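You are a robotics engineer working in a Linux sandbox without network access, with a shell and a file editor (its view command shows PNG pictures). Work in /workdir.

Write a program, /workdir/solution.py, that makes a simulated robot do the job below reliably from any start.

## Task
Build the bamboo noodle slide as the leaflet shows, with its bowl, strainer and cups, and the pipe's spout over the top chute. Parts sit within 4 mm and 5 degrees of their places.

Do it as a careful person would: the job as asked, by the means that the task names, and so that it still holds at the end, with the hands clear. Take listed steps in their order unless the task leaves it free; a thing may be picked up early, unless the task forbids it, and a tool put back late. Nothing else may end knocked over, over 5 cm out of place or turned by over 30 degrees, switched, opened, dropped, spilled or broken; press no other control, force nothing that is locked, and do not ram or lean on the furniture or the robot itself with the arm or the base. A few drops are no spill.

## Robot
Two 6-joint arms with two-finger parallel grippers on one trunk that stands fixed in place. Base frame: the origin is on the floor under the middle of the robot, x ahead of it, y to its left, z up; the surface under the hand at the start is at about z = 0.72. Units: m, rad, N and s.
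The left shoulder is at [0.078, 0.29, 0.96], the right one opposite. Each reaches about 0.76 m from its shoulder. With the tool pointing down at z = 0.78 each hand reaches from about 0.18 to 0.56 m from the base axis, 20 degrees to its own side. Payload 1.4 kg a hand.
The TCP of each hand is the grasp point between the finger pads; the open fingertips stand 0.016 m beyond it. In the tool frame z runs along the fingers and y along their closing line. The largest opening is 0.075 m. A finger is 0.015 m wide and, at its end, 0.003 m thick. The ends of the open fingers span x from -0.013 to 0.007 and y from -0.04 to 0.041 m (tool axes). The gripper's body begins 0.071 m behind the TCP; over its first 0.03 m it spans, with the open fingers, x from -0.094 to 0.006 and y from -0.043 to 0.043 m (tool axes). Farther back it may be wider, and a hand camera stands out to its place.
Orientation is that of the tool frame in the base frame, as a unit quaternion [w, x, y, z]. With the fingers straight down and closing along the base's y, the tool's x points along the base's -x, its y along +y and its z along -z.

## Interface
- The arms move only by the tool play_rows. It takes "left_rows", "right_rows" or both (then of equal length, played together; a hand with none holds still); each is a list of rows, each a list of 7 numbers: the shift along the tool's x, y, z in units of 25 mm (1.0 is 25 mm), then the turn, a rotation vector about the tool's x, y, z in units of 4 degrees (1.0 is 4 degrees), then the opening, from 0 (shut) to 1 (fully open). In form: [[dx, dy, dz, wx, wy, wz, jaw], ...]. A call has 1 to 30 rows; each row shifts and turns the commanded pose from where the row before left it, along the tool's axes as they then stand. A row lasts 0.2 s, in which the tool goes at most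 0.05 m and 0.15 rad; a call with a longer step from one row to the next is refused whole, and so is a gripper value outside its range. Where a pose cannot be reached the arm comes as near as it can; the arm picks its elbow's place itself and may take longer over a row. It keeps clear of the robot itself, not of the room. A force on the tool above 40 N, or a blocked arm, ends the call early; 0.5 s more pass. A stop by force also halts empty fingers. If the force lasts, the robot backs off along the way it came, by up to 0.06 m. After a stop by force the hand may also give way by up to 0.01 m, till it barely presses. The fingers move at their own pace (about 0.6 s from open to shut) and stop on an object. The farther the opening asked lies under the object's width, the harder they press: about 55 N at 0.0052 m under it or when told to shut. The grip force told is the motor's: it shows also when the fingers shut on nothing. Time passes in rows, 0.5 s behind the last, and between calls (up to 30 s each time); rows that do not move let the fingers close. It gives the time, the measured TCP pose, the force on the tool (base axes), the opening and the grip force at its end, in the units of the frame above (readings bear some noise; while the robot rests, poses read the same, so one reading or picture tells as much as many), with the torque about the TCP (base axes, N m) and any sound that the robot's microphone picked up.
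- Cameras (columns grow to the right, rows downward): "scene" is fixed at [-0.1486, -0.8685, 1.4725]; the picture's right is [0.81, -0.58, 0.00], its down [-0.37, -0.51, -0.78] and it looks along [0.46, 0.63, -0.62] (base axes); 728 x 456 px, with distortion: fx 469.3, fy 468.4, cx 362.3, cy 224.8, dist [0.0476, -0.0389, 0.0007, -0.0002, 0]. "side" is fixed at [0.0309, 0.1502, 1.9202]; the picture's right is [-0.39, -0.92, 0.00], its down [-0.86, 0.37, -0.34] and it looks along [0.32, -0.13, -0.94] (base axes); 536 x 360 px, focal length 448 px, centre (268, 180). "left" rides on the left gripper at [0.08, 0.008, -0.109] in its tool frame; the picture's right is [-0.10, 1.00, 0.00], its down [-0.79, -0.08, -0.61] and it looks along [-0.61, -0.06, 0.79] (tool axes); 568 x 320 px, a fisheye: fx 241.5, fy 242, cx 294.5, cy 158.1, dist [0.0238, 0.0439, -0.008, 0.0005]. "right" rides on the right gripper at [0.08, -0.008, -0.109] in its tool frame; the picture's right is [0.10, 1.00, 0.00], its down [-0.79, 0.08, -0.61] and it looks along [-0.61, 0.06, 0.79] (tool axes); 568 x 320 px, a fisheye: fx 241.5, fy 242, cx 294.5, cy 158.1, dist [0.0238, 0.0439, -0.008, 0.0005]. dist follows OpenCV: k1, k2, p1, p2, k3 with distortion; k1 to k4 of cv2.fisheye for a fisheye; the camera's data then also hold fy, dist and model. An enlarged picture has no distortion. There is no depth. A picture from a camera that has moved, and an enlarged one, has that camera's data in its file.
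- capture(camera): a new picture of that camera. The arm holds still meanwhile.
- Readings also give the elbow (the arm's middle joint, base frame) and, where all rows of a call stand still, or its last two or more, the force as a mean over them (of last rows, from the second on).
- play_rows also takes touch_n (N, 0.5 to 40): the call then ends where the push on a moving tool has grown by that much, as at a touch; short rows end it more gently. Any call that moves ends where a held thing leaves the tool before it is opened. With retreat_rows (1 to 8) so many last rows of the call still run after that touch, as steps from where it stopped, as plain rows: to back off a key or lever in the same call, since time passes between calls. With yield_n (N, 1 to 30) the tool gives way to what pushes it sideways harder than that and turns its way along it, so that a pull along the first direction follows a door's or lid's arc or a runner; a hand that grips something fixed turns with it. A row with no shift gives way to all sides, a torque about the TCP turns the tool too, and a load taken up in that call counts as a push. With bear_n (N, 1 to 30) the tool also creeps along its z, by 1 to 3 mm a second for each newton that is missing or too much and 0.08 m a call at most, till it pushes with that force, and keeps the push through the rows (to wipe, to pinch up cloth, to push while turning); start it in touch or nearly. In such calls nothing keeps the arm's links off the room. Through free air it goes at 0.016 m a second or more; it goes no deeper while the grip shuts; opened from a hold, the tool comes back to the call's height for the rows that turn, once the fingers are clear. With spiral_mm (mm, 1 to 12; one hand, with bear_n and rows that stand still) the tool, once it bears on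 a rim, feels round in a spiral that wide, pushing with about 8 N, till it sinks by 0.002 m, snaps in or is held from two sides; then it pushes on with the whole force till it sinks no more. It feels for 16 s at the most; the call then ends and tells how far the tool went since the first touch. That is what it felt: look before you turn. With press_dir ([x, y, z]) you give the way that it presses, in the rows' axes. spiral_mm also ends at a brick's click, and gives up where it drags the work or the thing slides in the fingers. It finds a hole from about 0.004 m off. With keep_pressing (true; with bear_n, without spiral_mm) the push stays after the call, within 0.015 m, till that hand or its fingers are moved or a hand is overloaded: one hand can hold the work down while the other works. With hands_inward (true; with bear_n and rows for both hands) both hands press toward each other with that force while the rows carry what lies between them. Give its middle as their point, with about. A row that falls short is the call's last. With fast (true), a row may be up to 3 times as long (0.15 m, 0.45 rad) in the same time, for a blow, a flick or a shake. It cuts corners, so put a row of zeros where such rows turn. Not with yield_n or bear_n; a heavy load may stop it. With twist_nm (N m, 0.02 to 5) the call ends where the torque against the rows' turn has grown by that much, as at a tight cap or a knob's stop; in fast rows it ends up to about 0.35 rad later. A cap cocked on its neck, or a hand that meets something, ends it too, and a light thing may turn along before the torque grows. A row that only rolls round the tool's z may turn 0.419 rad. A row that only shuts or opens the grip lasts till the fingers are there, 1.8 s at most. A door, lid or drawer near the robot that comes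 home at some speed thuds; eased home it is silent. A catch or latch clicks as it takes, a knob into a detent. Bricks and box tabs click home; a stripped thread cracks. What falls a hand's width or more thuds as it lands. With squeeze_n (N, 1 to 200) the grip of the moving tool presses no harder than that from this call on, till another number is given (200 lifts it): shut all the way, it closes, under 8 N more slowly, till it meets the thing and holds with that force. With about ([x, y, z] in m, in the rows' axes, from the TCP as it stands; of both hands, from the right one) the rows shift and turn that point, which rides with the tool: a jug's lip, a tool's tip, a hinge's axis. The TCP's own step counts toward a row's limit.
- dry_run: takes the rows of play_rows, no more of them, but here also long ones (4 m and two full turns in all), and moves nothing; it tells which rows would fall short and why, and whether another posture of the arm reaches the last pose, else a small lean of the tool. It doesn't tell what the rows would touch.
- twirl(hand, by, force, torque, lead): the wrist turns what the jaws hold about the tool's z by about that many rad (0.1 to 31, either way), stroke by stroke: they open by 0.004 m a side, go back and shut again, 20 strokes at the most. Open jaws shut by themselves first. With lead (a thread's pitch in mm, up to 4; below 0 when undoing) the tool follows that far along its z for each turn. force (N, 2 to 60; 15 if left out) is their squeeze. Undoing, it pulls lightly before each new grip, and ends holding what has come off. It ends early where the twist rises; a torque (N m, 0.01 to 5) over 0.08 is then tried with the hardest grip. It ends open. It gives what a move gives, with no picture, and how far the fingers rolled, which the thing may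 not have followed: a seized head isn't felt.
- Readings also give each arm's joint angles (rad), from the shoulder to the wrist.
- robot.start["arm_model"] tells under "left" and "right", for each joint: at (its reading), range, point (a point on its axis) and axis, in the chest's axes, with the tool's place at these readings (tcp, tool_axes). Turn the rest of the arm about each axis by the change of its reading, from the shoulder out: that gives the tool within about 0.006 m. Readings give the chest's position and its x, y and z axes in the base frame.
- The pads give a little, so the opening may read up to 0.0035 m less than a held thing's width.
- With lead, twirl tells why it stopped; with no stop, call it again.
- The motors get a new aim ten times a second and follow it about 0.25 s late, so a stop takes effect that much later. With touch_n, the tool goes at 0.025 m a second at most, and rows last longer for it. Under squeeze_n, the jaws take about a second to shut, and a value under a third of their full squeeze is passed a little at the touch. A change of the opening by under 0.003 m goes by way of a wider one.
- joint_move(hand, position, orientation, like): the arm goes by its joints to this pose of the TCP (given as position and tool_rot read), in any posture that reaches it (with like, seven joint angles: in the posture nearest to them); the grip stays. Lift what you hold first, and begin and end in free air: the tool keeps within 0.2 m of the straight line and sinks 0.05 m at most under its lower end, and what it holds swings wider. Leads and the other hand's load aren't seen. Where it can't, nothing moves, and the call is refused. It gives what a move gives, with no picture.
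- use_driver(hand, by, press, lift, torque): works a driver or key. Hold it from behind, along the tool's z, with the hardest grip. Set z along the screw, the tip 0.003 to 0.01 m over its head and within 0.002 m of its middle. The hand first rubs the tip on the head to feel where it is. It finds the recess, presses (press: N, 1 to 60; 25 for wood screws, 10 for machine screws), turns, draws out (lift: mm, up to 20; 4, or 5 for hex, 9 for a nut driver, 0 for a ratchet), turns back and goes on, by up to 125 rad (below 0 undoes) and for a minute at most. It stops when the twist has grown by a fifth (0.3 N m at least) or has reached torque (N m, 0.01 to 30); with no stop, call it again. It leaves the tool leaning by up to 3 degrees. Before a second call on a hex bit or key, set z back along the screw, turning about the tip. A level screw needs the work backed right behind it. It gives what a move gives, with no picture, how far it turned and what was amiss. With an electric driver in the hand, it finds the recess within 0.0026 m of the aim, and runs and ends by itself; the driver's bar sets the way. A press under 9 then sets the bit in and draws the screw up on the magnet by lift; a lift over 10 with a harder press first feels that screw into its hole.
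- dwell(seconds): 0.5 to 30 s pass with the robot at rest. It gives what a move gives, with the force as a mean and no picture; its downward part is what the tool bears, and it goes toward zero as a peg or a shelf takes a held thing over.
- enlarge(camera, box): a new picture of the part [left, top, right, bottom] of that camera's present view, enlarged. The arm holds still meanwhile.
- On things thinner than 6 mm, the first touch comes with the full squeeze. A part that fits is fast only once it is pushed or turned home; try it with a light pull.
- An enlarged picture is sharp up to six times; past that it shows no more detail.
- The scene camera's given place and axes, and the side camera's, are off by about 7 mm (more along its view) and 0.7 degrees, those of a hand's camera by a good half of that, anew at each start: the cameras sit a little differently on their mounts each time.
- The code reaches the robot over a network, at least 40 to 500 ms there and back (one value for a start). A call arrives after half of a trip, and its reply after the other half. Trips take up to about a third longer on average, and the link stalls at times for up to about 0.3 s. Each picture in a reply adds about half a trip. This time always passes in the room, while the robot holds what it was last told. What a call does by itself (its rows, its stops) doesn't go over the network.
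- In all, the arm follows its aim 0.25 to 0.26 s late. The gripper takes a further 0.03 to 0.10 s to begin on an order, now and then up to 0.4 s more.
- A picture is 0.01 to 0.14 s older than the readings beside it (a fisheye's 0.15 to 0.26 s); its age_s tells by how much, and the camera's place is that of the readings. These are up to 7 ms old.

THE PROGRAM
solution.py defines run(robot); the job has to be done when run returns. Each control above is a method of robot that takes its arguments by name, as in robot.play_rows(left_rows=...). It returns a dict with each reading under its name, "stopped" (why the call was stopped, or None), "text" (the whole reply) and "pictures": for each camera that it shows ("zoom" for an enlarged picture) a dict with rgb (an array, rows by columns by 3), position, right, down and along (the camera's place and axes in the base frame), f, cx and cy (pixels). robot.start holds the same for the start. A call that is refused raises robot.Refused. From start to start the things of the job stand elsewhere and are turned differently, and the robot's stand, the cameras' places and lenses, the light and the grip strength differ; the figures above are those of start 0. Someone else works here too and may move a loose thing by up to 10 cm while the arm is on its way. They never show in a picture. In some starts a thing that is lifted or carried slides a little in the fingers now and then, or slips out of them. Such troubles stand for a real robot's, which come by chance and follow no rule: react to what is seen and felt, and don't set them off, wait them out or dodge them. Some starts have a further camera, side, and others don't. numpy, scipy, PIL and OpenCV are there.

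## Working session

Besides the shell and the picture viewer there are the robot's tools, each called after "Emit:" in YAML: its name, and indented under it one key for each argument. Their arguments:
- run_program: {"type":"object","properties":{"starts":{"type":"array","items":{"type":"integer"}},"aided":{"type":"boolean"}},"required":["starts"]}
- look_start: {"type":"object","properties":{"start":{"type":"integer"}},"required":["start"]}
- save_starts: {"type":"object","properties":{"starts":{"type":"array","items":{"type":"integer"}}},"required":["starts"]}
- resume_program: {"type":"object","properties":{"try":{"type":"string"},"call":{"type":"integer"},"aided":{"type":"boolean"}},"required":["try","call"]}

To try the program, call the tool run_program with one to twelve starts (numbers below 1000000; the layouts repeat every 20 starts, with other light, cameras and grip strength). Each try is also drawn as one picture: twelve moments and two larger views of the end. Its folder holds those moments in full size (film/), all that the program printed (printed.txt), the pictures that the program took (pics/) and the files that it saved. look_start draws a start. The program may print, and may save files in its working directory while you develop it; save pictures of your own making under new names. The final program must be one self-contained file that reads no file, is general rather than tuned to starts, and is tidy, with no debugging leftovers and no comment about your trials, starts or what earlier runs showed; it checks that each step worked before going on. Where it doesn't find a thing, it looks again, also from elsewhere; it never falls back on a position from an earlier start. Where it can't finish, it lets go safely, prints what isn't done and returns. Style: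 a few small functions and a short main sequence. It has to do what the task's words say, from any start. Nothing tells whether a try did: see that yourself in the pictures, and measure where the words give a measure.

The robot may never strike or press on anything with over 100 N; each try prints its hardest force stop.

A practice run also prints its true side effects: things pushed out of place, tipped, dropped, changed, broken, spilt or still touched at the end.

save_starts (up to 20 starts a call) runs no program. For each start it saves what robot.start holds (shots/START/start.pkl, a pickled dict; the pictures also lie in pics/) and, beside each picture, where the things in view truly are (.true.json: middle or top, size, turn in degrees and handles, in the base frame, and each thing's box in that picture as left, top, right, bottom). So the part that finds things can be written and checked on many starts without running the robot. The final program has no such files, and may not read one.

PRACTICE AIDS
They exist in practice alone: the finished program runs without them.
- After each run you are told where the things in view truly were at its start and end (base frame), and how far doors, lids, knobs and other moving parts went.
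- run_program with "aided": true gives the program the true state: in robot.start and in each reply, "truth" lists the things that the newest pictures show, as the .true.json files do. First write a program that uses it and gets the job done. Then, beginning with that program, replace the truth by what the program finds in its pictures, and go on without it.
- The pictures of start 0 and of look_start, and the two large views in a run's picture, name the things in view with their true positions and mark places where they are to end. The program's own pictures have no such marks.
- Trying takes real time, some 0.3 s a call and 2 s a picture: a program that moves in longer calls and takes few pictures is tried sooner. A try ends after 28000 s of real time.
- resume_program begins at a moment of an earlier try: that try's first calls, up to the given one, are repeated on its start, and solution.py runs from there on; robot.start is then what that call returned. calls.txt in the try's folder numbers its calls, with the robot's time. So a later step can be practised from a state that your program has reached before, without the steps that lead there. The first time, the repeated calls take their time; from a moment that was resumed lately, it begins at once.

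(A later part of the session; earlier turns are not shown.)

```bash
cd /workdir; cat src/p7_bench.py src/p8_route.py src/p9_find.py
```

```text
# ---------------------------------------------------------------- looking

KIT = ("base", "chute", "chute", "chute", "strainer", "yellow", "yellow", "blue", "blue", "holder", "leaflet",
       "pipe", "bowl", "red", "red", "cup", "cup")
# Shares of a thing's edges that a view shows: under the first it seems gone, over the second it is found, over the third for sure.
GONE, FOUND, SURE = 0.27, 0.35, 0.6


class Bench:
    """The robot, its cameras and the things before it."""

    def __init__(self, robot):
        self.robot, self.belief, self.dice = robot, Belief(), np.random.default_rng(0)
        self.arms = {hand: Arm(robot, self.belief, hand) for hand in SIDE}
        self.things = [Thing(self.belief, kind) for kind in KIT]
        self.base, self.cameras, self.table, self.safe = self.things[0], {}, None, None
        self.mishaps = collections.Counter()
        self.fixed = [name for name in robot.start["pictures"] if name not in SIDE]
        for name, picture in robot.start["pictures"].items():
            arm = self.arms.get(name)
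            pose = arm.pose @ inv(arm.told) @ camera_frame(picture) if arm else camera_frame(picture)
            self.cameras[name] = Thing(self.belief, name, pose, spread_of(3, 3, 0.4, 0.4) if arm else spread_of(9, 9, 0.6, 0.6), arm)

    def known(self, kind=None):
        return [thing for thing in self.things if not thing.lost and kind in (None, thing.kind)]

    def landmarks(self):
        """The base and the posts in it."""
        return [self.base, *(thing for thing in self.known() if thing.kind in LENGTHS and thing.carrier is self.base)]

    def view(self, name, picture=None):
        """A camera's picture with the robot as it stands now; without a picture, just its field of view."""
        limbs = [solid for arm in self.arms.values() for solid in (Solid(arm.mesh, arm.pose), *arm.limbs())]
        return View(picture or self.robot.start["pictures"][name], self.cameras[name].pose, limbs)

    def picture(self, name, points=None):
        """A new view, enlarged round some points if these are given."""
        picture = None
        if points is not None:
            field = self.view(name)
            pixels = np.clip(field.project(points), 0, field.size)
            middle, half = (pixels.max(0) + pixels.min(0)) / 2, np.maximum(np.ptp(pixels, axis=0) / 2, field.size / 14)
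            box = np.clip([middle - half, middle + half], 0, field.size)
            with contextlib.suppress(self.robot.Refused):
                picture = self.robot.enlarge(camera=name, box=box.ravel().tolist())["pictures"]["zoom"]
        picture = picture or self.robot.capture(camera=name)["pictures"][name]
        if name in self.arms:
            self.arms[name].seen_from(camera_frame(picture))
        return self.view(name, picture)

    def close_ups(self, thing, but=None):
        """New views enlarged on a thing, from the two cameras that show it best."""
        corners = itertools.product((-0.04, 0.04), (-0.04, 0.04), (-0.04, 0.01))
        points = np.concatenate([apply(thing.pose @ shift(*corner), thing.mesh.cloud(0.02)) for corner in corners])
        shown = {name: len(self.sketch(self.view(name), [thing]).edges(0)[0]) for name in self.cameras if name != but}
        names = sorted((name for name in shown if shown[name] > 12), key=lambda name: (name in SIDE, -shown[name]))
        return {name: self.picture(name, points) for name in names[:2]}

    def sketch(self, view, things):
        return Sketch(view, [*things, *(thing for thing in self.known() if thing not in things)])

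    def fit(self, name, sketch, index, thing):
        """The share of a thing's edges that a view shows (NaN if out of sight), and what the filter can learn from them."""
        points, normals, steps = sketch.edges(index)
        if len(points) < 25:
            return np.nan, None
        T, J = self.belief.between(self.cameras[name], thing, points.mean(0))
        share, _, H, h = Outline(sketch.view, T, J @ self.belief.P @ J.T, points - points.mean(0), normals, steps).fit()
        return share, (J, H, h)

    def learn(self, name, view, things):
        """Fits things (or a hand) in a view and learns from those found. Gives the share of edges found for each in sight."""
        sketch, shares = self.sketch(view, things), {}
        for index, thing in enumerate(things):
            share, lesson = self.fit(name, sketch, index, thing)
            if lesson:
                shares[thing] = share
            if share > FOUND:
                self.belief.absorb(*lesson)
        view.pose = self.cameras[name].pose
        return shares

    def study(self, views, things):
        """Learns from several views. Gives each thing's best share."""
        shares = [self.learn(name, view, things) for name, view in views.items()]
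        return {thing: max((found.get(thing, 0) for found in shares), default=0) for thing in things}


# ---------------------------------------------------------------- keeping clear

PARKED = np.array([-0.25, -0.2, 1.4, 1.4, 1.35, -0.7])
ABOVE_ALL = TABLE + 0.26


def balls_of(arm, q, opening, load=None):
    """Centres and radii of balls that fill an arm at these true joint angles, with its load (points in the tool's frame)."""
    frames, base = links(arm.hand, q), arm.base()
    groups = [*LIMB_BALLS, (5, hand_balls(round(opening * 1000)))]
    if load is not None:
        groups.append((5, np.c_[load, np.full(len(load), 0.002)]))
    centres = [apply(base @ frames[link], balls[:, :3]) for link, balls in groups]
    return np.concatenate(centres, -2), np.concatenate([balls[:, 3] for _, balls in groups])


def cloud_of(solids, spacing=0.004):
    return np.concatenate([np.full((1, 3), 9.0), *(apply(solid.pose, solid.mesh.cloud(spacing)) for solid in solids)])


def tree_of(points):
    return cKDTree(points, leafsize=48, balanced_tree=False, compact_nodes=False)


class Room:
    """All that an arm has to keep clear of, when the other arm is parked."""

    def __init__(self, bench, without=(), floor=TABLE):
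        self.bench, self.floor = bench, floor
        self.things = tree_of(cloud_of(thing for thing in bench.known() if thing not in without and not isinstance(thing.carrier, Arm)))
        self.others = {hand: tree_of(balls_of(other, PARKED, FULL_GAP)[0])
                       for hand, other in zip(bench.arms, reversed(bench.arms.values()))}
        self.wall = 0.5 if bench.base.lost else bench.base.pose[1, 3] + 0.64

    def free(self, points):
        """The distance to the nearest thing, to the robot's slab and to the wall, up to 8 cm."""
        slab = norm(np.maximum(np.maximum(SLAB[0] - points, points - SLAB[1]), 0), axis=-1) - 0.006
        near = self.things.query(points, distance_upper_bound=0.08)[0]
        return np.minimum(np.minimum(near, 0.08), np.minimum(slab, self.wall - points[..., 1]))

    def gaps(self, arm, centres, radii):
        """The room round each ball of an arm: to anything, and to the floor that it is to stay over."""
        other = self.others[arm.hand].query(centres, distance_upper_bound=0.15)[0] - 0.06
        floor = np.where(norm(centres - arm.shoulder[:3, 3], axis=-1) > 0.25, self.floor, TABLE)
        return np.minimum(np.minimum(self.free(centres), other), centres[..., 2] - TABLE) - radii, centres[..., 2] - floor - radii

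    def clearance(self, arm, q, opening, load=None):
        return np.stack(self.gaps(arm, *balls_of(arm, q, opening, load)), -1).min(-2)

    def comfort(self, arm, q, opening):
        """The least share that any part of the arm has of the room it should have: the more, the farther from the fingertips."""
        centres, radii = balls_of(arm, q, opening)
        tool = (arm.base() @ forward(arm.hand, q))[..., None, :3, 3]
        return (self.gaps(arm, centres, radii)[0] / np.minimum(0.004 + 0.12 * norm(centres - tool, axis=-1), 0.03)).min(-1)


def retreats(arm, q):
    """Joint angles clear of a place: none, or with the shoulder raised, the tool lifted, or the tool lifted and drawn back."""
    tool, ways = forward(arm.hand, q), [q]
    for height in 0.06, 0.15, 0.27:
        lifted = shift(z=height) @ tool
        ways += [q - 2 * height * np.eye(6)[1], *inverse(arm.hand, np.array([lifted, lifted @ shift(z=-0.07)]))]
    return [way for way in ways if np.isfinite(way).all()]


def detours(bench, arm, start, goal):
    """Ways from one set of joint angles to another: straight, over the top, then by chance."""
    pairs = np.array(list(itertools.product(retreats(arm, start), retreats(arm, goal))))
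    for pair in pairs[np.argsort(norm(pairs - [start, goal], axis=2).sum(1))]:
        yield [*pair, goal]
    for count in range(150):
        a, b = bench.dice.choice(pairs)
        yield [a, (a + b) / 2 + bench.dice.normal(0, 0.1 + count / 400, 6), b, goal]


def travel(bench, arm, goal, floor=TABLE):
    """Takes an arm to some true joint angles by a way that keeps it and its load clear of everything."""
    room, start, opening = Room(bench, floor=floor), arm.joints(), max(arm.gap, arm.opening)
    load = apply(inv(arm.pose) @ arm.held.pose, arm.held.mesh.cloud(0.012)) if arm.held else None
    ends = room.clearance(arm, np.array([start, goal]), opening, load)
    least, best = min(0.04, *arm.slack(np.array([start, goal]))) - 0.001, (-np.inf, None)
    for corners in detours(bench, arm, start, goal):
        if arm.slack(np.array(corners)).min() < least:
            continue
        path = np.concatenate([np.linspace(a, b, 12) for a, b in zip([start, *corners], corners)])
        lengths = row_lengths(arm.hand, path)
        marks = np.linspace([0], [lengths.sum()], int(lengths.sum() / 0.3) + 2)
        need = np.minimum(np.minimum(ends[0] - 0.004 + 0.006 * marks, ends[1] - 0.004 + 0.006 * marks[::-1]), 0.03)
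        best = max(best, ((room.clearance(arm, along(path, lengths, marks[:, 0]), opening, load) - need).min(), corners),
                   key=lambda option: option[0])
        if best[0] >= 0:
            break
    if best[0] < -0.008:
        raise Setback(f"the {arm.hand} arm has no free way")
    arm.travel(best[1], 0.6 if arm.held else 0.8)


def park(bench, arm, floor=TABLE):
    if np.abs(arm.joints() - PARKED).max() > 0.15:
        travel(bench, arm, PARKED, floor)


# ---------------------------------------------------------------- finding things

TABLE_SPAN = (0.15, -0.82), (0.84, 0.68)
UPRIGHT = np.eye(4)
# How well a thing is known when it has just been found; one that has fallen may rest on something.
ROUGH, ASKEW = spread_of(4, 1, 0.4, 3), spread_of(4, 3, 3, 3)


def resting_ways(kind):
    """The ways a thing may rest on a level surface, the usual one first."""
    if kind == "cup":
        return [UPRIGHT, shift(-0.025, 0, 0.0211) @ turn(1, np.radians(84.5))]
    if kind == "chute":
        return [UPRIGHT, *(shift(z=0.023) @ turn(0, np.radians([81, -81])) @ inv(CHUTE_AXIS))]
    if kind in LENGTHS:
        lying = shift(-LENGTHS[kind] / 2000, 0, 0.012) @ turn(1, np.pi / 2)
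        return [UPRIGHT, *(lying @ turn(2, np.radians([83, -83] if kind == "pipe" else [0])))]
    return [UPRIGHT]


def lies(pose):
    return pose[..., 2, 2] < 0.7


@functools.cache
def template(kind, way, bearing, elevation):
    """Points on and beside a thing's edges, and their tones against the table's, from one direction."""
    solid = Solid(MESHES[kind], resting_ways(kind)[way])
    middle = apply(solid.pose, solid.mesh.centre).mean(0)
    pose = shift(*middle) @ turn(2, bearing) @ turn(1, -np.pi / 2 - elevation) @ shift(z=-0.7)
    half = int(norm(apply(solid.pose, solid.mesh.centre) - middle, axis=1).max() / 0.0012) + 16
    view = View({"rgb": np.zeros((2 * half, 2 * half, 3)), "f": 560, "cx": half, "cy": half}, pose)
    sketch, dice = Sketch(view, [solid]), np.random.default_rng(0)
    points = apply(solid.pose, dice.choice(sketch.edges(0)[0], 160)) + dice.normal(0, 0.004, (160, 2)) @ pose[:3, :2].T
    return points, sample(tones(blurred(sketch.colour[sketch.faces], 2)), view.project(points)) - tones(GREY)


def table_grid(step, span=TABLE_SPAN):
    (x0, y0), (x1, y1) = span
    cells = np.mgrid[x0:x1:step, y0:y1:step].reshape(2, -1).T
    return np.c_[cells, np.full(len(cells), TABLE)]


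class Scan:
    """A view made ready for searching: its tones against the table's, where neither the robot nor a known thing is."""

    def __init__(self, view, known=(), on_decks=False):
        self.view, sketch = view, Sketch(view, known)
        hidden = (sketch.faces >= 0) & ~(sketch.flat[sketch.faces] & on_decks)
        hidden = cv2.dilate(hidden.astype(np.uint8), np.ones((3, 3)))
        cells = table_grid(0.02, ((0.28, -0.6), (0.7, 0.5)))
        pixels = view.project(cells)
        shown = view.shows(pixels) & (sample(hidden, pixels) == 0)
        shown = shown if shown.sum() > 10 else np.ones(len(cells), bool)
        distance = np.percentile(norm(cells[shown] - view.pose[:3, 3], axis=1), 25)
        image = tones(blurred(view.picture["rgb"], max(0.6, 0.002 * view.focal[0] / distance)))
        table = sample(image, pixels[shown])
        image -= np.median(table[table[:, 2] >= np.median(table[:, 2])], 0)
        usable = view.shows(np.stack(np.indices(hidden.shape)[::-1], -1)) & (hidden == 0)
        self.image = np.dstack([image, usable]).astype(np.float32)

    def match(self, kind, way, poses, count):
        """How much of the thing would show at each pose, and how alike the picture is there (at most 1)."""
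        eye = apply(inv(poses), self.view.pose[None, :3, 3])[:, 0]
        bins = np.round([np.arctan2(eye[:, 1], eye[:, 0]) * 8 / np.pi % 16, np.arcsin(unit(eye)[:, 2]) * 12 / np.pi])
        if kind in ROUND and way == 0:
            poses, bins[0] = poses @ turn(2, np.arctan2(eye[:, 1], eye[:, 0])), 0
        keys, frames = (bins[0] % 16 * 8 + np.clip(bins[1], 1, 6)).astype(int), inv(self.view.pose) @ poses
        near = self.view.shows(self.view.pixels(frames[:, :3, 3]), -20)
        shown, alike = np.zeros((2, len(poses)))
        for key in np.unique(keys[near]):
            points, expected = (a[:count] for a in template(kind, way, key // 8 * np.pi / 8, key % 8 * np.pi / 12))
            batch = np.flatnonzero(near & (keys == key))
            for k in np.array_split(batch, len(batch) // 20000 + 1):
                found = sample(self.image, self.view.pixels(apply(frames[k], points).astype(np.float32)))
                weight, a, b = found[..., 3:], expected + 0 * found[..., :3], found[..., :3]
                for tone in a, b:
                    tone -= (tone * weight).sum(1, keepdims=True) / (weight.sum(1, keepdims=True) + 1e-6) * [0.4, 0.4, 0.9]
                shown[k] = weight.mean((1, 2))
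                alike[k] = 2 * (weight * a * b).sum((1, 2)) / ((weight * (a * a + b * b)).sum((1, 2)) + 1e-6)
        return shown ** 3, alike


def resemblance(scans, kind, way, poses, count=160):
    shown, alike = np.stack([scan.match(kind, way, poses, count) for scan in scans], 1)
    return (shown * alike).sum(0) / (shown.sum(0) + 0.3)


def grounded(bench, poses):
    """Sets frames down on the table, or on the base or the holder where one is under them."""
    poses = poses.copy()
    poses[:, 2, 3] = TABLE
    for thing in bench.known():
        if thing.kind in DECKS:
            length, width, height = np.divide(DECKS[thing.kind], 1000)
            on = (np.abs(apply(inv(thing.pose), poses[:, :3, 3])[:, :2]) < (length / 2, width / 2)).all(1)
            poses[on, 2, 3] += height
    return poses


def table_top(scans):
    """The area in which the views show mostly the table's plain tone, and a margin for what things hide of it."""
    cells = table_grid(0.02)
    found = np.array([sample(scan.image, scan.view.project(cells)) for scan in scans])
    seen, plain = found[..., 3].sum(0), (found[..., 3] * (norm(found[..., :2], axis=-1) < 0.13)).sum(0)
    area = ((seen > 0.9) & (plain > 0.7 * seen)).reshape(len(np.unique(cells[:, 0])), -1)
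    return Delaunay(cells[binary_dilation(binary_opening(area, np.ones((3, 3))), iterations=5).ravel(), :2])


def candidates(bench, scans, kind, way=0, span=TABLE_SPAN):
    """The likeliest places of a thing that rests in this way, as (resemblance, pose)."""
    slim = way == 0 and kind in (*ROUND, "pipe")
    step = 0.006 if slim else 0.014 if kind in ("base", "leaflet") else 0.012 if kind == "cup" else 0.009
    cells = table_grid(step, span)
    poses = grounded(bench, shift(*(cells[bench.table.find_simplex(cells[:, :2]) >= 0] if bench.table else cells).T))
    if slim and kind in LENGTHS and not bench.known("holder"):
        poses = np.r_[poses, shift(z=DECKS["holder"][2] / 1000) @ poses]
    if kind == "leaflet":
        behind = (np.abs(poses[:, :2, 3] - bench.base.pose[:2, 3] - (0.25, 0)) < (0.11, 0.3)).all(1)
        poses = (poses[behind, None] @ turn(2, np.radians(np.arange(-115, -64, 5)))).reshape(-1, 4, 4)
    elif not slim:
        middles = poses[:, :3, 3] + [0, 0, 0.04 if (kind, way) == ("chute", 0) else 0.012]
        found = np.array([sample(scan.image, scan.view.project(middles)) for scan in scans])
        coloured = (found[..., 3] * (norm(found[..., :2], axis=-1) > 0.1)).sum(0) > 0.55 * found[..., 3].sum(0)
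        poses = (poses[coloured | (kind == "cup"), None] @ turn(2, np.arange(40) * np.pi / 20)).reshape(-1, 4, 4)
    for count, keep in (max(16, 600000 // (len(poses) + 5000)), len(poses) // 25 + 200), (120, 300):
        poses = poses[np.argsort(-resemblance(scans, kind, way, poses, count))[:keep]]
    results = []
    while len(poses) and len(results) < 5:
        results.append(polished(bench, scans, kind, way, poses[0], step))
        turned = 0 if slim else norm(poses[:, :3, 0] - poses[0, :3, 0], axis=1)
        poses = poses[norm(poses[:, :3, 3] - poses[0, :3, 3], axis=1) + 0.02 * turned > 0.03]
    return sorted(results, key=lambda result: -result[0])


def polished(bench, scans, kind, way, pose, step):
    """The best resemblance and pose near a rough one."""
    for size in 0.6, 0.6, 0.35, 0.2:
        poses = pose @ frame(np.r_[[np.zeros(6)], bench.dice.normal(0, size, (60, 6)) * [step, step, 0, 0, 0, 0.12]])
        scores = resemblance(scans, kind, way, poses)
        pose = poses[scores.argmax()]
    return scores.max(), pose @ resting_ways(kind)[way]


def evidence(views, solid, others):
    """The share of a solid's edges that the views show where it is thought to be; NaN if it is in none of them."""
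    found, seen, spread = 0, 0, np.diag(spread_of(3, 3, 1, 3) ** 2)
    for view in views:
        if view.shows(view.project(apply(solid.pose, solid.mesh.cloud(0.03)))).any():
            points, normals, steps = Sketch(view, [solid, *others]).edges(0)
            if len(points) >= 14:
                T = inv(view.pose) @ solid.pose @ shift(*points.mean(0))
                found += len(points) * Outline(view, T, spread, points - points.mean(0), normals, steps).fit()[0]
                seen += len(points)
    return found / seen if seen else np.nan


def with_spout_found(bench, views, pose):
    """The pipe's frame, turned to where its spout shows best."""
    poses = pose @ turn(2, np.arange(30) * np.pi / 15)
    views = [*views, *(bench.picture(name, apply(poses, MESHES["spout"].centre).reshape(-1, 3)) for name in bench.fixed)]
    return poses[np.nan_to_num([evidence(views, Solid(MESHES["spout"], pose), bench.known()) for pose in poses]).argmax()]


def spout_turn(bench, view, pipe, degrees):
    """How far a view shows the spout turned from where it is thought to be, give or take so much; and the weight of that."""
    points, normals, steps = bench.sketch(view, [pipe]).edges(0, 2000)
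    top, spread, out = shift(z=0.22), np.diag(spread_of(0.7, 0.7, 0.2, degrees) ** 2), norm(points[:, :2], axis=1) > 0.014
    if out.sum() < 20:
        return 0, 0
    share, change, H, _ = Outline(view, inv(view.pose) @ pipe.pose @ top, spread, points[out] - top[:3, 3], normals[out], steps[out]).fit()
    return change[5], (share > FOUND) * share * (1 / inv(inv(spread) + H)[5, 5] - 1 / spread[5, 5])


def find_spout(bench, pipe):
    """Measures the pipe's turn, which only its spout tells, in the cameras that show that. Gives whether they did."""
    box, views = apply(pipe.pose, list(itertools.product((-0.04, 0.08), (-0.05, 0.05), (0.16, 0.25)))), []
    for name in bench.cameras:
        if (norm(bench.sketch(bench.view(name), [pipe]).edges(0)[0][:, :2], axis=1) > 0.014).sum() > 3:
            views.append(bench.picture(name, box))
            bench.learn(name, views[-1], [pipe])
    for degrees in 10, 4, 3:
        turns, weights = np.transpose([(0, 1), *(spout_turn(bench, view, pipe, degrees) for view in views)])
        pipe.offset = pipe.offset @ turn(2, np.average(turns, weights=weights))
    return weights.sum() > np.radians(1.5) ** -2


def close_evidence(bench, solid):
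    """The best share of a solid's edges that a close-up shows; NaN if no camera shows it."""
    others = [thing for thing in bench.known() if thing is not solid]
    return np.fmax.reduce([np.nan, *(evidence([view], solid, others) for view in bench.close_ups(solid).values())])


def sightings(bench, views, kind):
    """Poses at which the views seem to show such a thing: standing, then fallen; on the table, then on the base or the holder."""
    least = (0.2, 0.2) if kind == "leaflet" else (0.33, FOUND)
    for on_decks in False, True:
        scans = [Scan(view, bench.known(), on_decks) for view in views]
        for way in range(len(resting_ways(kind))):
            for score, pose in candidates(bench, scans, kind, way):
                if score > least[0] and evidence(views, Solid(MESHES[kind], pose), bench.known()) > least[1]:
                    yield pose


def seek(bench, views, thing):
    """Looks for a lost thing. If it has been moved or has fallen, close-ups decide between the places where it seems to be."""
    best, place = FOUND, None
    for pose in sightings(bench, views, thing.kind):
        share = np.nan if thing.anchor is None else close_evidence(bench, Solid(thing.mesh, pose))
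        note("sighted", thing, pose[:3, 3], pose[2, 2], share) if thing.anchor is not None else 0
        if share > best or (np.isnan(share) and place is None):
            best, place = np.fmax(share, best), pose
        if share > SURE or thing.anchor is None:
            break
    if place is None:
        return
    if lies(place):
        thing.put(place, ROUGH if thing.anchor is None else ASKEW)
    else:
        thing.put(with_spout_found(bench, views, place) if thing.kind == "pipe" else place, ROUGH)
    thing.lost = False
```

```bash
cd /workdir; cat src/pa_survey.py src/pb_plan.py
```

```text
# ---------------------------------------------------------------- taking stock

def viewpoint(bench, arm, points, worth, floor, taken=()):
    """Joint angles from which the hand's camera shows the most of some points, unlike those already taken."""
    q = bench.dice.uniform((-0.9, -0.5, 0.7, -0.1, 0.9, -1.9), (1.3, 1.1, 2.2, 0.9, 2.25, 1.9), (2500, 6))
    q[:, 3] = np.pi - q[:, 1:4].sum(1)
    q = q[arm.slack(q) > 0.08]
    field = bench.view(arm.hand)
    field.blockers = [Solid(arm.mesh, arm.pose), arm.limbs()[-1]]
    sketch, cameras = Sketch(field, []), arm.base() @ forward(arm.hand, q) @ inv(arm.pose) @ field.pose
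    seen = apply(inv(cameras), points)
    pixels = field.pixels(seen)
    shown = (field.shows(pixels, 20) & (sketch.face_at(pixels) < 0)) * np.minimum(0.3 / norm(seen, axis=-1), 1)
    score = shown @ worth / worth.sum()
    for other in taken:
        score *= np.minimum(norm((q - other) * [1.5, 1.5, 1.5, 1, 1, 0.5], axis=1), 1.2)
    order = np.argsort(-score)[:400]
    order = order[Room(bench, floor=floor).clearance(arm, q[order], arm.gap).min(1) > 0.03]
    if not len(order):
        raise Setback(f"the {arm.hand} arm has no free place to look from")
    return q[order[0]], shown[order[0]]


def find_base(bench, name, view):
    """Looks for the base in one camera's view."""
    for _, pose in candidates(bench, [Scan(view)], "base", span=((0.25, -0.45), (0.78, 0.35))):
        bench.base.put(pose, spread_of(25, 0, 0, 4))
        if bench.learn(name, view, [bench.base]).get(bench.base, 0) > FOUND:
            bench.base.lost = False
            return


def glance(bench):
    """A view from each camera, fitted to the base, which is sought first if it is not where it was."""
    views = {name: bench.picture(name) for name in (*bench.fixed, *bench.arms)}
    for hand, arm in bench.arms.items():
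        bench.learn(hand, views[hand], [arm])
    bench.base.lost = bench.base.lost or evidence(views.values(), bench.base, bench.known()[1:]) < GONE
    for name, view in views.items():
        if bench.base.lost:
            find_base(bench, name, view)
    for name, view in views.items():
        bench.learn(name, view, bench.known("base"))
    return list(views.values())


def survey(bench):
    """Shows the table to each hand's camera from a few places, which also tells the arms' errors."""
    views, cells = [], table_grid(0.05, ((0.2, -0.7), (0.72, 0.56)))
    points = np.r_[cells, cloud_of(bench.known("base"), 0.06)]
    worth = np.r_[np.ones(len(cells)), np.full(len(points) - len(cells), 0.8)]
    for hand, arm in bench.arms.items():
        taken = [PARKED]
        for _ in range(4):
            q, shown = viewpoint(bench, arm, points, worth, ABOVE_ALL, taken)
            travel(bench, arm, q, ABOVE_ALL)
            views.append(bench.picture(hand))
            if bench.base.lost:
                find_base(bench, hand, views[-1])
            else:
                bench.learn(hand, views[-1], [bench.base])
            taken.append(q)
            worth[:len(cells)] *= 1 - 0.9 * shown[:len(cells)]
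        park(bench, arm, ABOVE_ALL)
    return views


def missing(bench, views, thing):
    """Whether neither the views nor close-ups show a part where it was. Out of sight, it stays as it was thought to be."""
    share = evidence(views, thing, [other for other in bench.known() if other is not thing])
    if share < 0.4: note("stock", thing, share)
    if np.isnan(share) or share > (FOUND if thing.lost else GONE):
        return thing.lost and np.isnan(share)
    share = close_evidence(bench, thing)
    note("closer", thing, share)
    return not share > FOUND


def take_stock(bench, covered=()):
    """Makes sure of where everything is. What is missing is sought from here, then with the arms parked, then from all round."""
    for effort in range(2 if bench.table is None else 0, 4):
        for arm in bench.arms.values() if effort else ():
            park(bench, arm, ABOVE_ALL)
        views = glance(bench)
        if effort > 1:
            views += survey(bench)
        if bench.base.lost:
            continue
        bench.table = bench.table or table_top([Scan(view) for view in views])
        for thing in bench.things:
            if thing.kind in WIDTHS and thing not in covered and (thing.carrier or not thing.lost):
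                thing.lost = missing(bench, views, thing)
        for thing in bench.things:
            if thing.lost and (effort or (thing.kind in WIDTHS and not thing.carrier)):
                seek(bench, views, thing)
                note("sought", effort, thing, thing.lost or thing.pose[:3, 3])
        points = cloud_of(bench.known(), 0.015)
        bench.safe = bench.safe or Delaunay(points[points[:, 2] < TABLE + 0.008, :2])
        if not any(thing.lost for thing in bench.things if thing.kind in WIDTHS or effort == 2):
            return
    if bench.base.lost:
        raise Setback("the base is not in sight")


# ---------------------------------------------------------------- choosing a hand and a grasp

WIDTHS = {"cup": 0.052, "bowl": 0.005, "strainer": 0.010, "chute": 0.046, "wall": 0.006, **dict.fromkeys(LENGTHS, 0.024)}
OPENINGS = {hold: max(width + 0.015, 0.024) for hold, width in WIDTHS.items()}
# Ranges of where along a part it is pinched and how deep between the pads (mm), and of the tool's tilt and roll (degrees).
PINCHES = {"cup": [(47, 47), (-3, -3), (-60, 30), (0, 0)], "bowl": [(35, 35), (3, 3), (-60, 30), (-8, -8)],
           "strainer": [(30, 30), (8, 10.5), (-60, 30), (-4, -4)], "chute": [(-100, 60), (1, 1), (-60, 30), (-45, 45)],
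           "wall": [(-90, 50), (7, 7), (-40, 40), (0, 0)],
           **{kind: [(max(top - 110, 32), top - 7), (2, 12), (-90, 45), (0, 0)] for kind, top in LENGTHS.items()}}
LYING_PINCHES = {**PINCHES, "cup": [(25, 47), (-3, 6), (-110, 110), (0, 0)],
                 **{kind: [(12, top - 7), (6, 14), (-110, 110), (0, 0)] for kind, top in LENGTHS.items()}}
WALLS = {"bowl": 45.3, "strainer": 44.8}
BACK_OFF, LIFT = 0.065, 0.04
SPINS = turn(2, np.arange(24) * np.pi / 12)
# Costs of moves.
EASY, FAIR, HARD, HOPELESS = 2.2, 6, 10, 25
Move = collections.namedtuple("Move", "cost arm thing grasp goal")


def cheapest(moves):
    return min(moves, key=lambda move: move.cost, default=Move(np.inf, None, None, None, None))


def hold_for(kind, pose):
    """A part is held in the way of its kind; only a fallen chute is held by its upper wall."""
    return "wall" if kind == "chute" and lies(pose) else kind


@functools.cache
def surface_of(kind):
    return tree_of(MESHES[kind].cloud(0.002))


def pinches(kind, poses, shares):
    """Tool frames in a part's frame, each from five numbers between 0 and 1, and how awkward each is."""
    hold = hold_for(kind, poses[0])
    low, high = np.transpose((LYING_PINCHES if lies(poses).all() else PINCHES)[hold])
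    place, depth, tilt, roll = (low + shares[:, :4] * (high - low)).T
    yaw = np.pi * (np.round(shares[:, 4]) if kind in ("chute", *WALLS) else 2 * shares[:, 4])
    costs = (tilt / 110) ** 2 + np.maximum(depth - 4, 0) / 12 + (kind == "chute") * ((place + 20) / 70) ** 2
    if hold == "wall":
        side = np.sign(poses[0, 2, 1])
        point = CHUTE_AXIS @ shift(place / 1000) @ turn(0, np.radians(-27 * side)) @ shift(0, 0.02 * side)
    elif hold == "chute":
        # From the side, the fingers have to reach past the far rim, and to meet that first.
        point = CHUTE_AXIS @ shift(place / 1000) @ turn(0, np.radians(roll)) @ shift(0, -roll * np.abs(roll) / 460e3, -np.abs(roll) / 4.4e3)
        costs += (roll / 24) ** 2
    else:
        point = shift(0, WALLS.get(kind, 0) / 1000, place / 1000) @ turn(0, np.radians(roll))
    frames = point @ turn(2, yaw) @ turn(0, np.pi) @ turn(1, np.radians(tilt)) @ shift(0.002 - depth / 5000, 0, -depth / 1000)
    balls = np.concatenate([hand_balls(round(OPENINGS[hold] * 1000)), *(balls for link, balls in LIMB_BALLS if link == 5)])
    gaps = surface_of(kind).query(apply(frames, balls[:, :3]), distance_upper_bound=0.045)[0] - balls[:, 3]
    clear = (gaps > 0.003 + 0.04 * norm(balls[:, :3], axis=1)).all(1)
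    if kind == "pipe":
        shut = hand_balls(round(WIDTHS[kind] * 1000))
        clear &= (surface_of("spout").query(apply(frames, shut[:, :3]), distance_upper_bound=0.045)[0] > shut[:, 3] + 0.006).all(1)
    return frames, np.where(clear, costs, np.inf)


def rate(room, arm, hold, poses, grasps):
    """For each pose of a part and each grasp: the cost of coming in, holding and lifting, and the tool's frame."""
    tools = poses[:, None, None] @ (SPINS if hold in ROUND else SPINS[:1])[:, None] @ grasps
    q = arm.solve(np.array([tools @ shift(z=-BACK_OFF), tools @ shift(z=-0.4 * BACK_OFF), tools, shift(z=LIFT) @ tools]))
    slack, costs = arm.slack(q).min(0), np.full(tools.shape[:3], np.inf)
    q = q[:, slack > 0.01]
    comfort = np.concatenate([room.comfort(arm, q[:3], OPENINGS[hold]), room.comfort(arm, q[2:], WIDTHS[hold])]).min(0)
    costs[slack > 0.01] = np.maximum(comfort, 0.25) ** -2 + 60 * np.maximum(0.25 - comfort, 0)
    costs += (0.12 / np.clip(slack, 0.01, 0.4)) ** 2
    return costs.min(1), np.take_along_axis(tools, costs.argmin(1)[:, None, :, None, None], 1)[:, 0]


def good_grasps(bench, room, arm, kind, poses, many):
    """Unlike grasps that suit a part at all these poses, and their costs: drawn by chance, then bettered step by step."""
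    def judged(shares):
        frames, costs = pinches(kind, poses, shares)
        clear = np.isfinite(costs)
        rated, tools = rate(room, arm, hold_for(kind, poses[0]), poses, frames[clear])
        frames[clear], costs[clear] = inv(poses[0]) @ tools[0], costs[clear] + rated.sum(0)
        return frames, costs

    count = 48 if many else 12
    drawn = 4 * count if kind in ROUND else 1500
    shares = np.clip(bench.dice.uniform(-0.1, 1.1, (drawn, 5)), 0, 1)
    frames, costs = judged(shares)
    keep = np.argsort(costs * bench.dice.uniform(1, count / 8, drawn))[:count]
    for size in 0.12, 0.08, 0.05, 0.03:
        if EASY < costs[keep].min() < np.inf:
            steps = bench.dice.normal(0, size, (drawn // 6 // count + 3, count, 5))
            shares = np.clip([shares[keep], *(shares[keep] + steps)], 0, 1).reshape(-1, 5)
            frames, costs = judged(shares)
            keep = costs.reshape(-1, count).argmin(0) * count + np.arange(count)
    keep = keep[costs[keep] <= max(costs[keep].min(), HOPELESS)]
    return frames[keep], costs[keep]


def free_spots(bench, room, thing):
    """Poses on open parts of the table: upright, and lying too for a thing that lies."""
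    spots = []
    for way in resting_ways(thing.kind)[:None if lies(thing.pose) else 1]:
        places = bench.dice.uniform(bench.safe.min_bound, bench.safe.max_bound, (3000, 2))
        poses = shift(*places.T, TABLE) @ turn(2, bench.dice.uniform(0, 2 * np.pi, 3000)) @ way
        points = apply(poses, thing.mesh.cloud(0.025))
        inside = (bench.safe.find_simplex(points[..., :2]) >= 0) | (points[..., 2] > TABLE + 0.02)
        poses, points = poses[inside.all(1)], points[inside.all(1)]
        spots += list(poses[room.free(points).min(1) > 0.035][:40 if thing.kind in ROUND else 400])
    return np.reshape(spots, (-1, 4, 4))


def wariness(bench, arm, thing, count):
    """Extra costs for some grasps of a thing with which this hand has failed, so that it is tried in another way."""
    return bench.mishaps[arm, thing] * bench.dice.uniform(1, 1.6, count)


def legs(bench, room, thing, pose, spots):
    """For each spot, the easiest move of a thing between a pose and that spot."""
    moves = []
    for arm in bench.arms.values():
        grasps, costs = good_grasps(bench, room, arm, thing.kind, pose[None], lies(thing.pose) or thing.kind not in ROUND)
        totals = rate(room, arm, hold_for(thing.kind, pose), spots, grasps)[0] + costs + wariness(bench, arm, thing, len(costs))
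        moves.append([Move(total.min(), arm, thing, grasps[total.argmin()], spot) for total, spot in zip(totals, spots)])
    return [cheapest(pair) for pair in zip(*moves)]


def direct_move(bench, thing, goal):
    room, moves = Room(bench, [thing]), []
    for arm in bench.arms.values():
        grasps, costs = good_grasps(bench, room, arm, thing.kind, np.array([thing.pose, goal]), lies(thing.pose))
        moves += [Move(cost, arm, thing, grasp, None) for grasp, cost in zip(grasps, costs + wariness(bench, arm, thing, len(costs)))]
    return cheapest(moves)


def staging_move(bench, thing, goal):
    """The easiest move of a thing to a spot from which it can go on to its goal, or else to one that both hands reach well.

    Its cost is that of the moves that follow too."""
    room, moves = Room(bench, [thing]), []
    spots = free_spots(bench, room, thing)
    for first, second in zip(*(legs(bench, room, thing, pose, spots) for pose in (thing.pose, goal))):
        before, after = (norm(pose[:2, 3] - (0.3, 0)) for pose in (thing.pose, first.goal))
        moves.append(first._replace(cost=first.cost + 2 + min(second.cost, FAIR + 20 * after if after < before - 0.1 else np.inf)))
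    return cheapest(moves)


def taking_cost(bench, thing, without=()):
    room = Room(bench, [thing, *without])
    return min(good_grasps(bench, room, arm, thing.kind, thing.pose[None], True)[1].min() for arm in bench.arms.values())


def clearing_move(bench, thing, loose):
    """A move that takes a loose neighbour out of the way, if such make a thing hard to take."""
    def distance(pose):
        return norm(pose[..., :2, 3] - thing.pose[:2, 3], axis=-1)

    near = [other for other in loose if 0 < distance(other.pose) < 0.15]
    if taking_cost(bench, thing) < max(FAIR, taking_cost(bench, thing, near) + 2):
        return None
    for other in sorted(near, key=lambda other: min(taking_cost(bench, thing, [other]), HOPELESS) + 20 * distance(other.pose)):
        room = Room(bench, [other])
        spots = free_spots(bench, room, other)
        move = cheapest(legs(bench, room, other, other.pose, spots[distance(spots) > 0.17]))
        if move.cost < FAIR:
            return move


def best_move(bench, things, goal, loose):
    """The next move towards getting one of some things to a goal: straight there, to a spot, or of a thing that is in the way."""
    move = cheapest(direct_move(bench, thing, goal) for thing in things)
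    if move.cost > FAIR:
        move = cheapest([move, *(staging_move(bench, thing, goal) for thing in things)])
    if move.cost > HARD:
        move = next(filter(None, (clearing_move(bench, thing, loose) for thing in things)), move)
    return move
```

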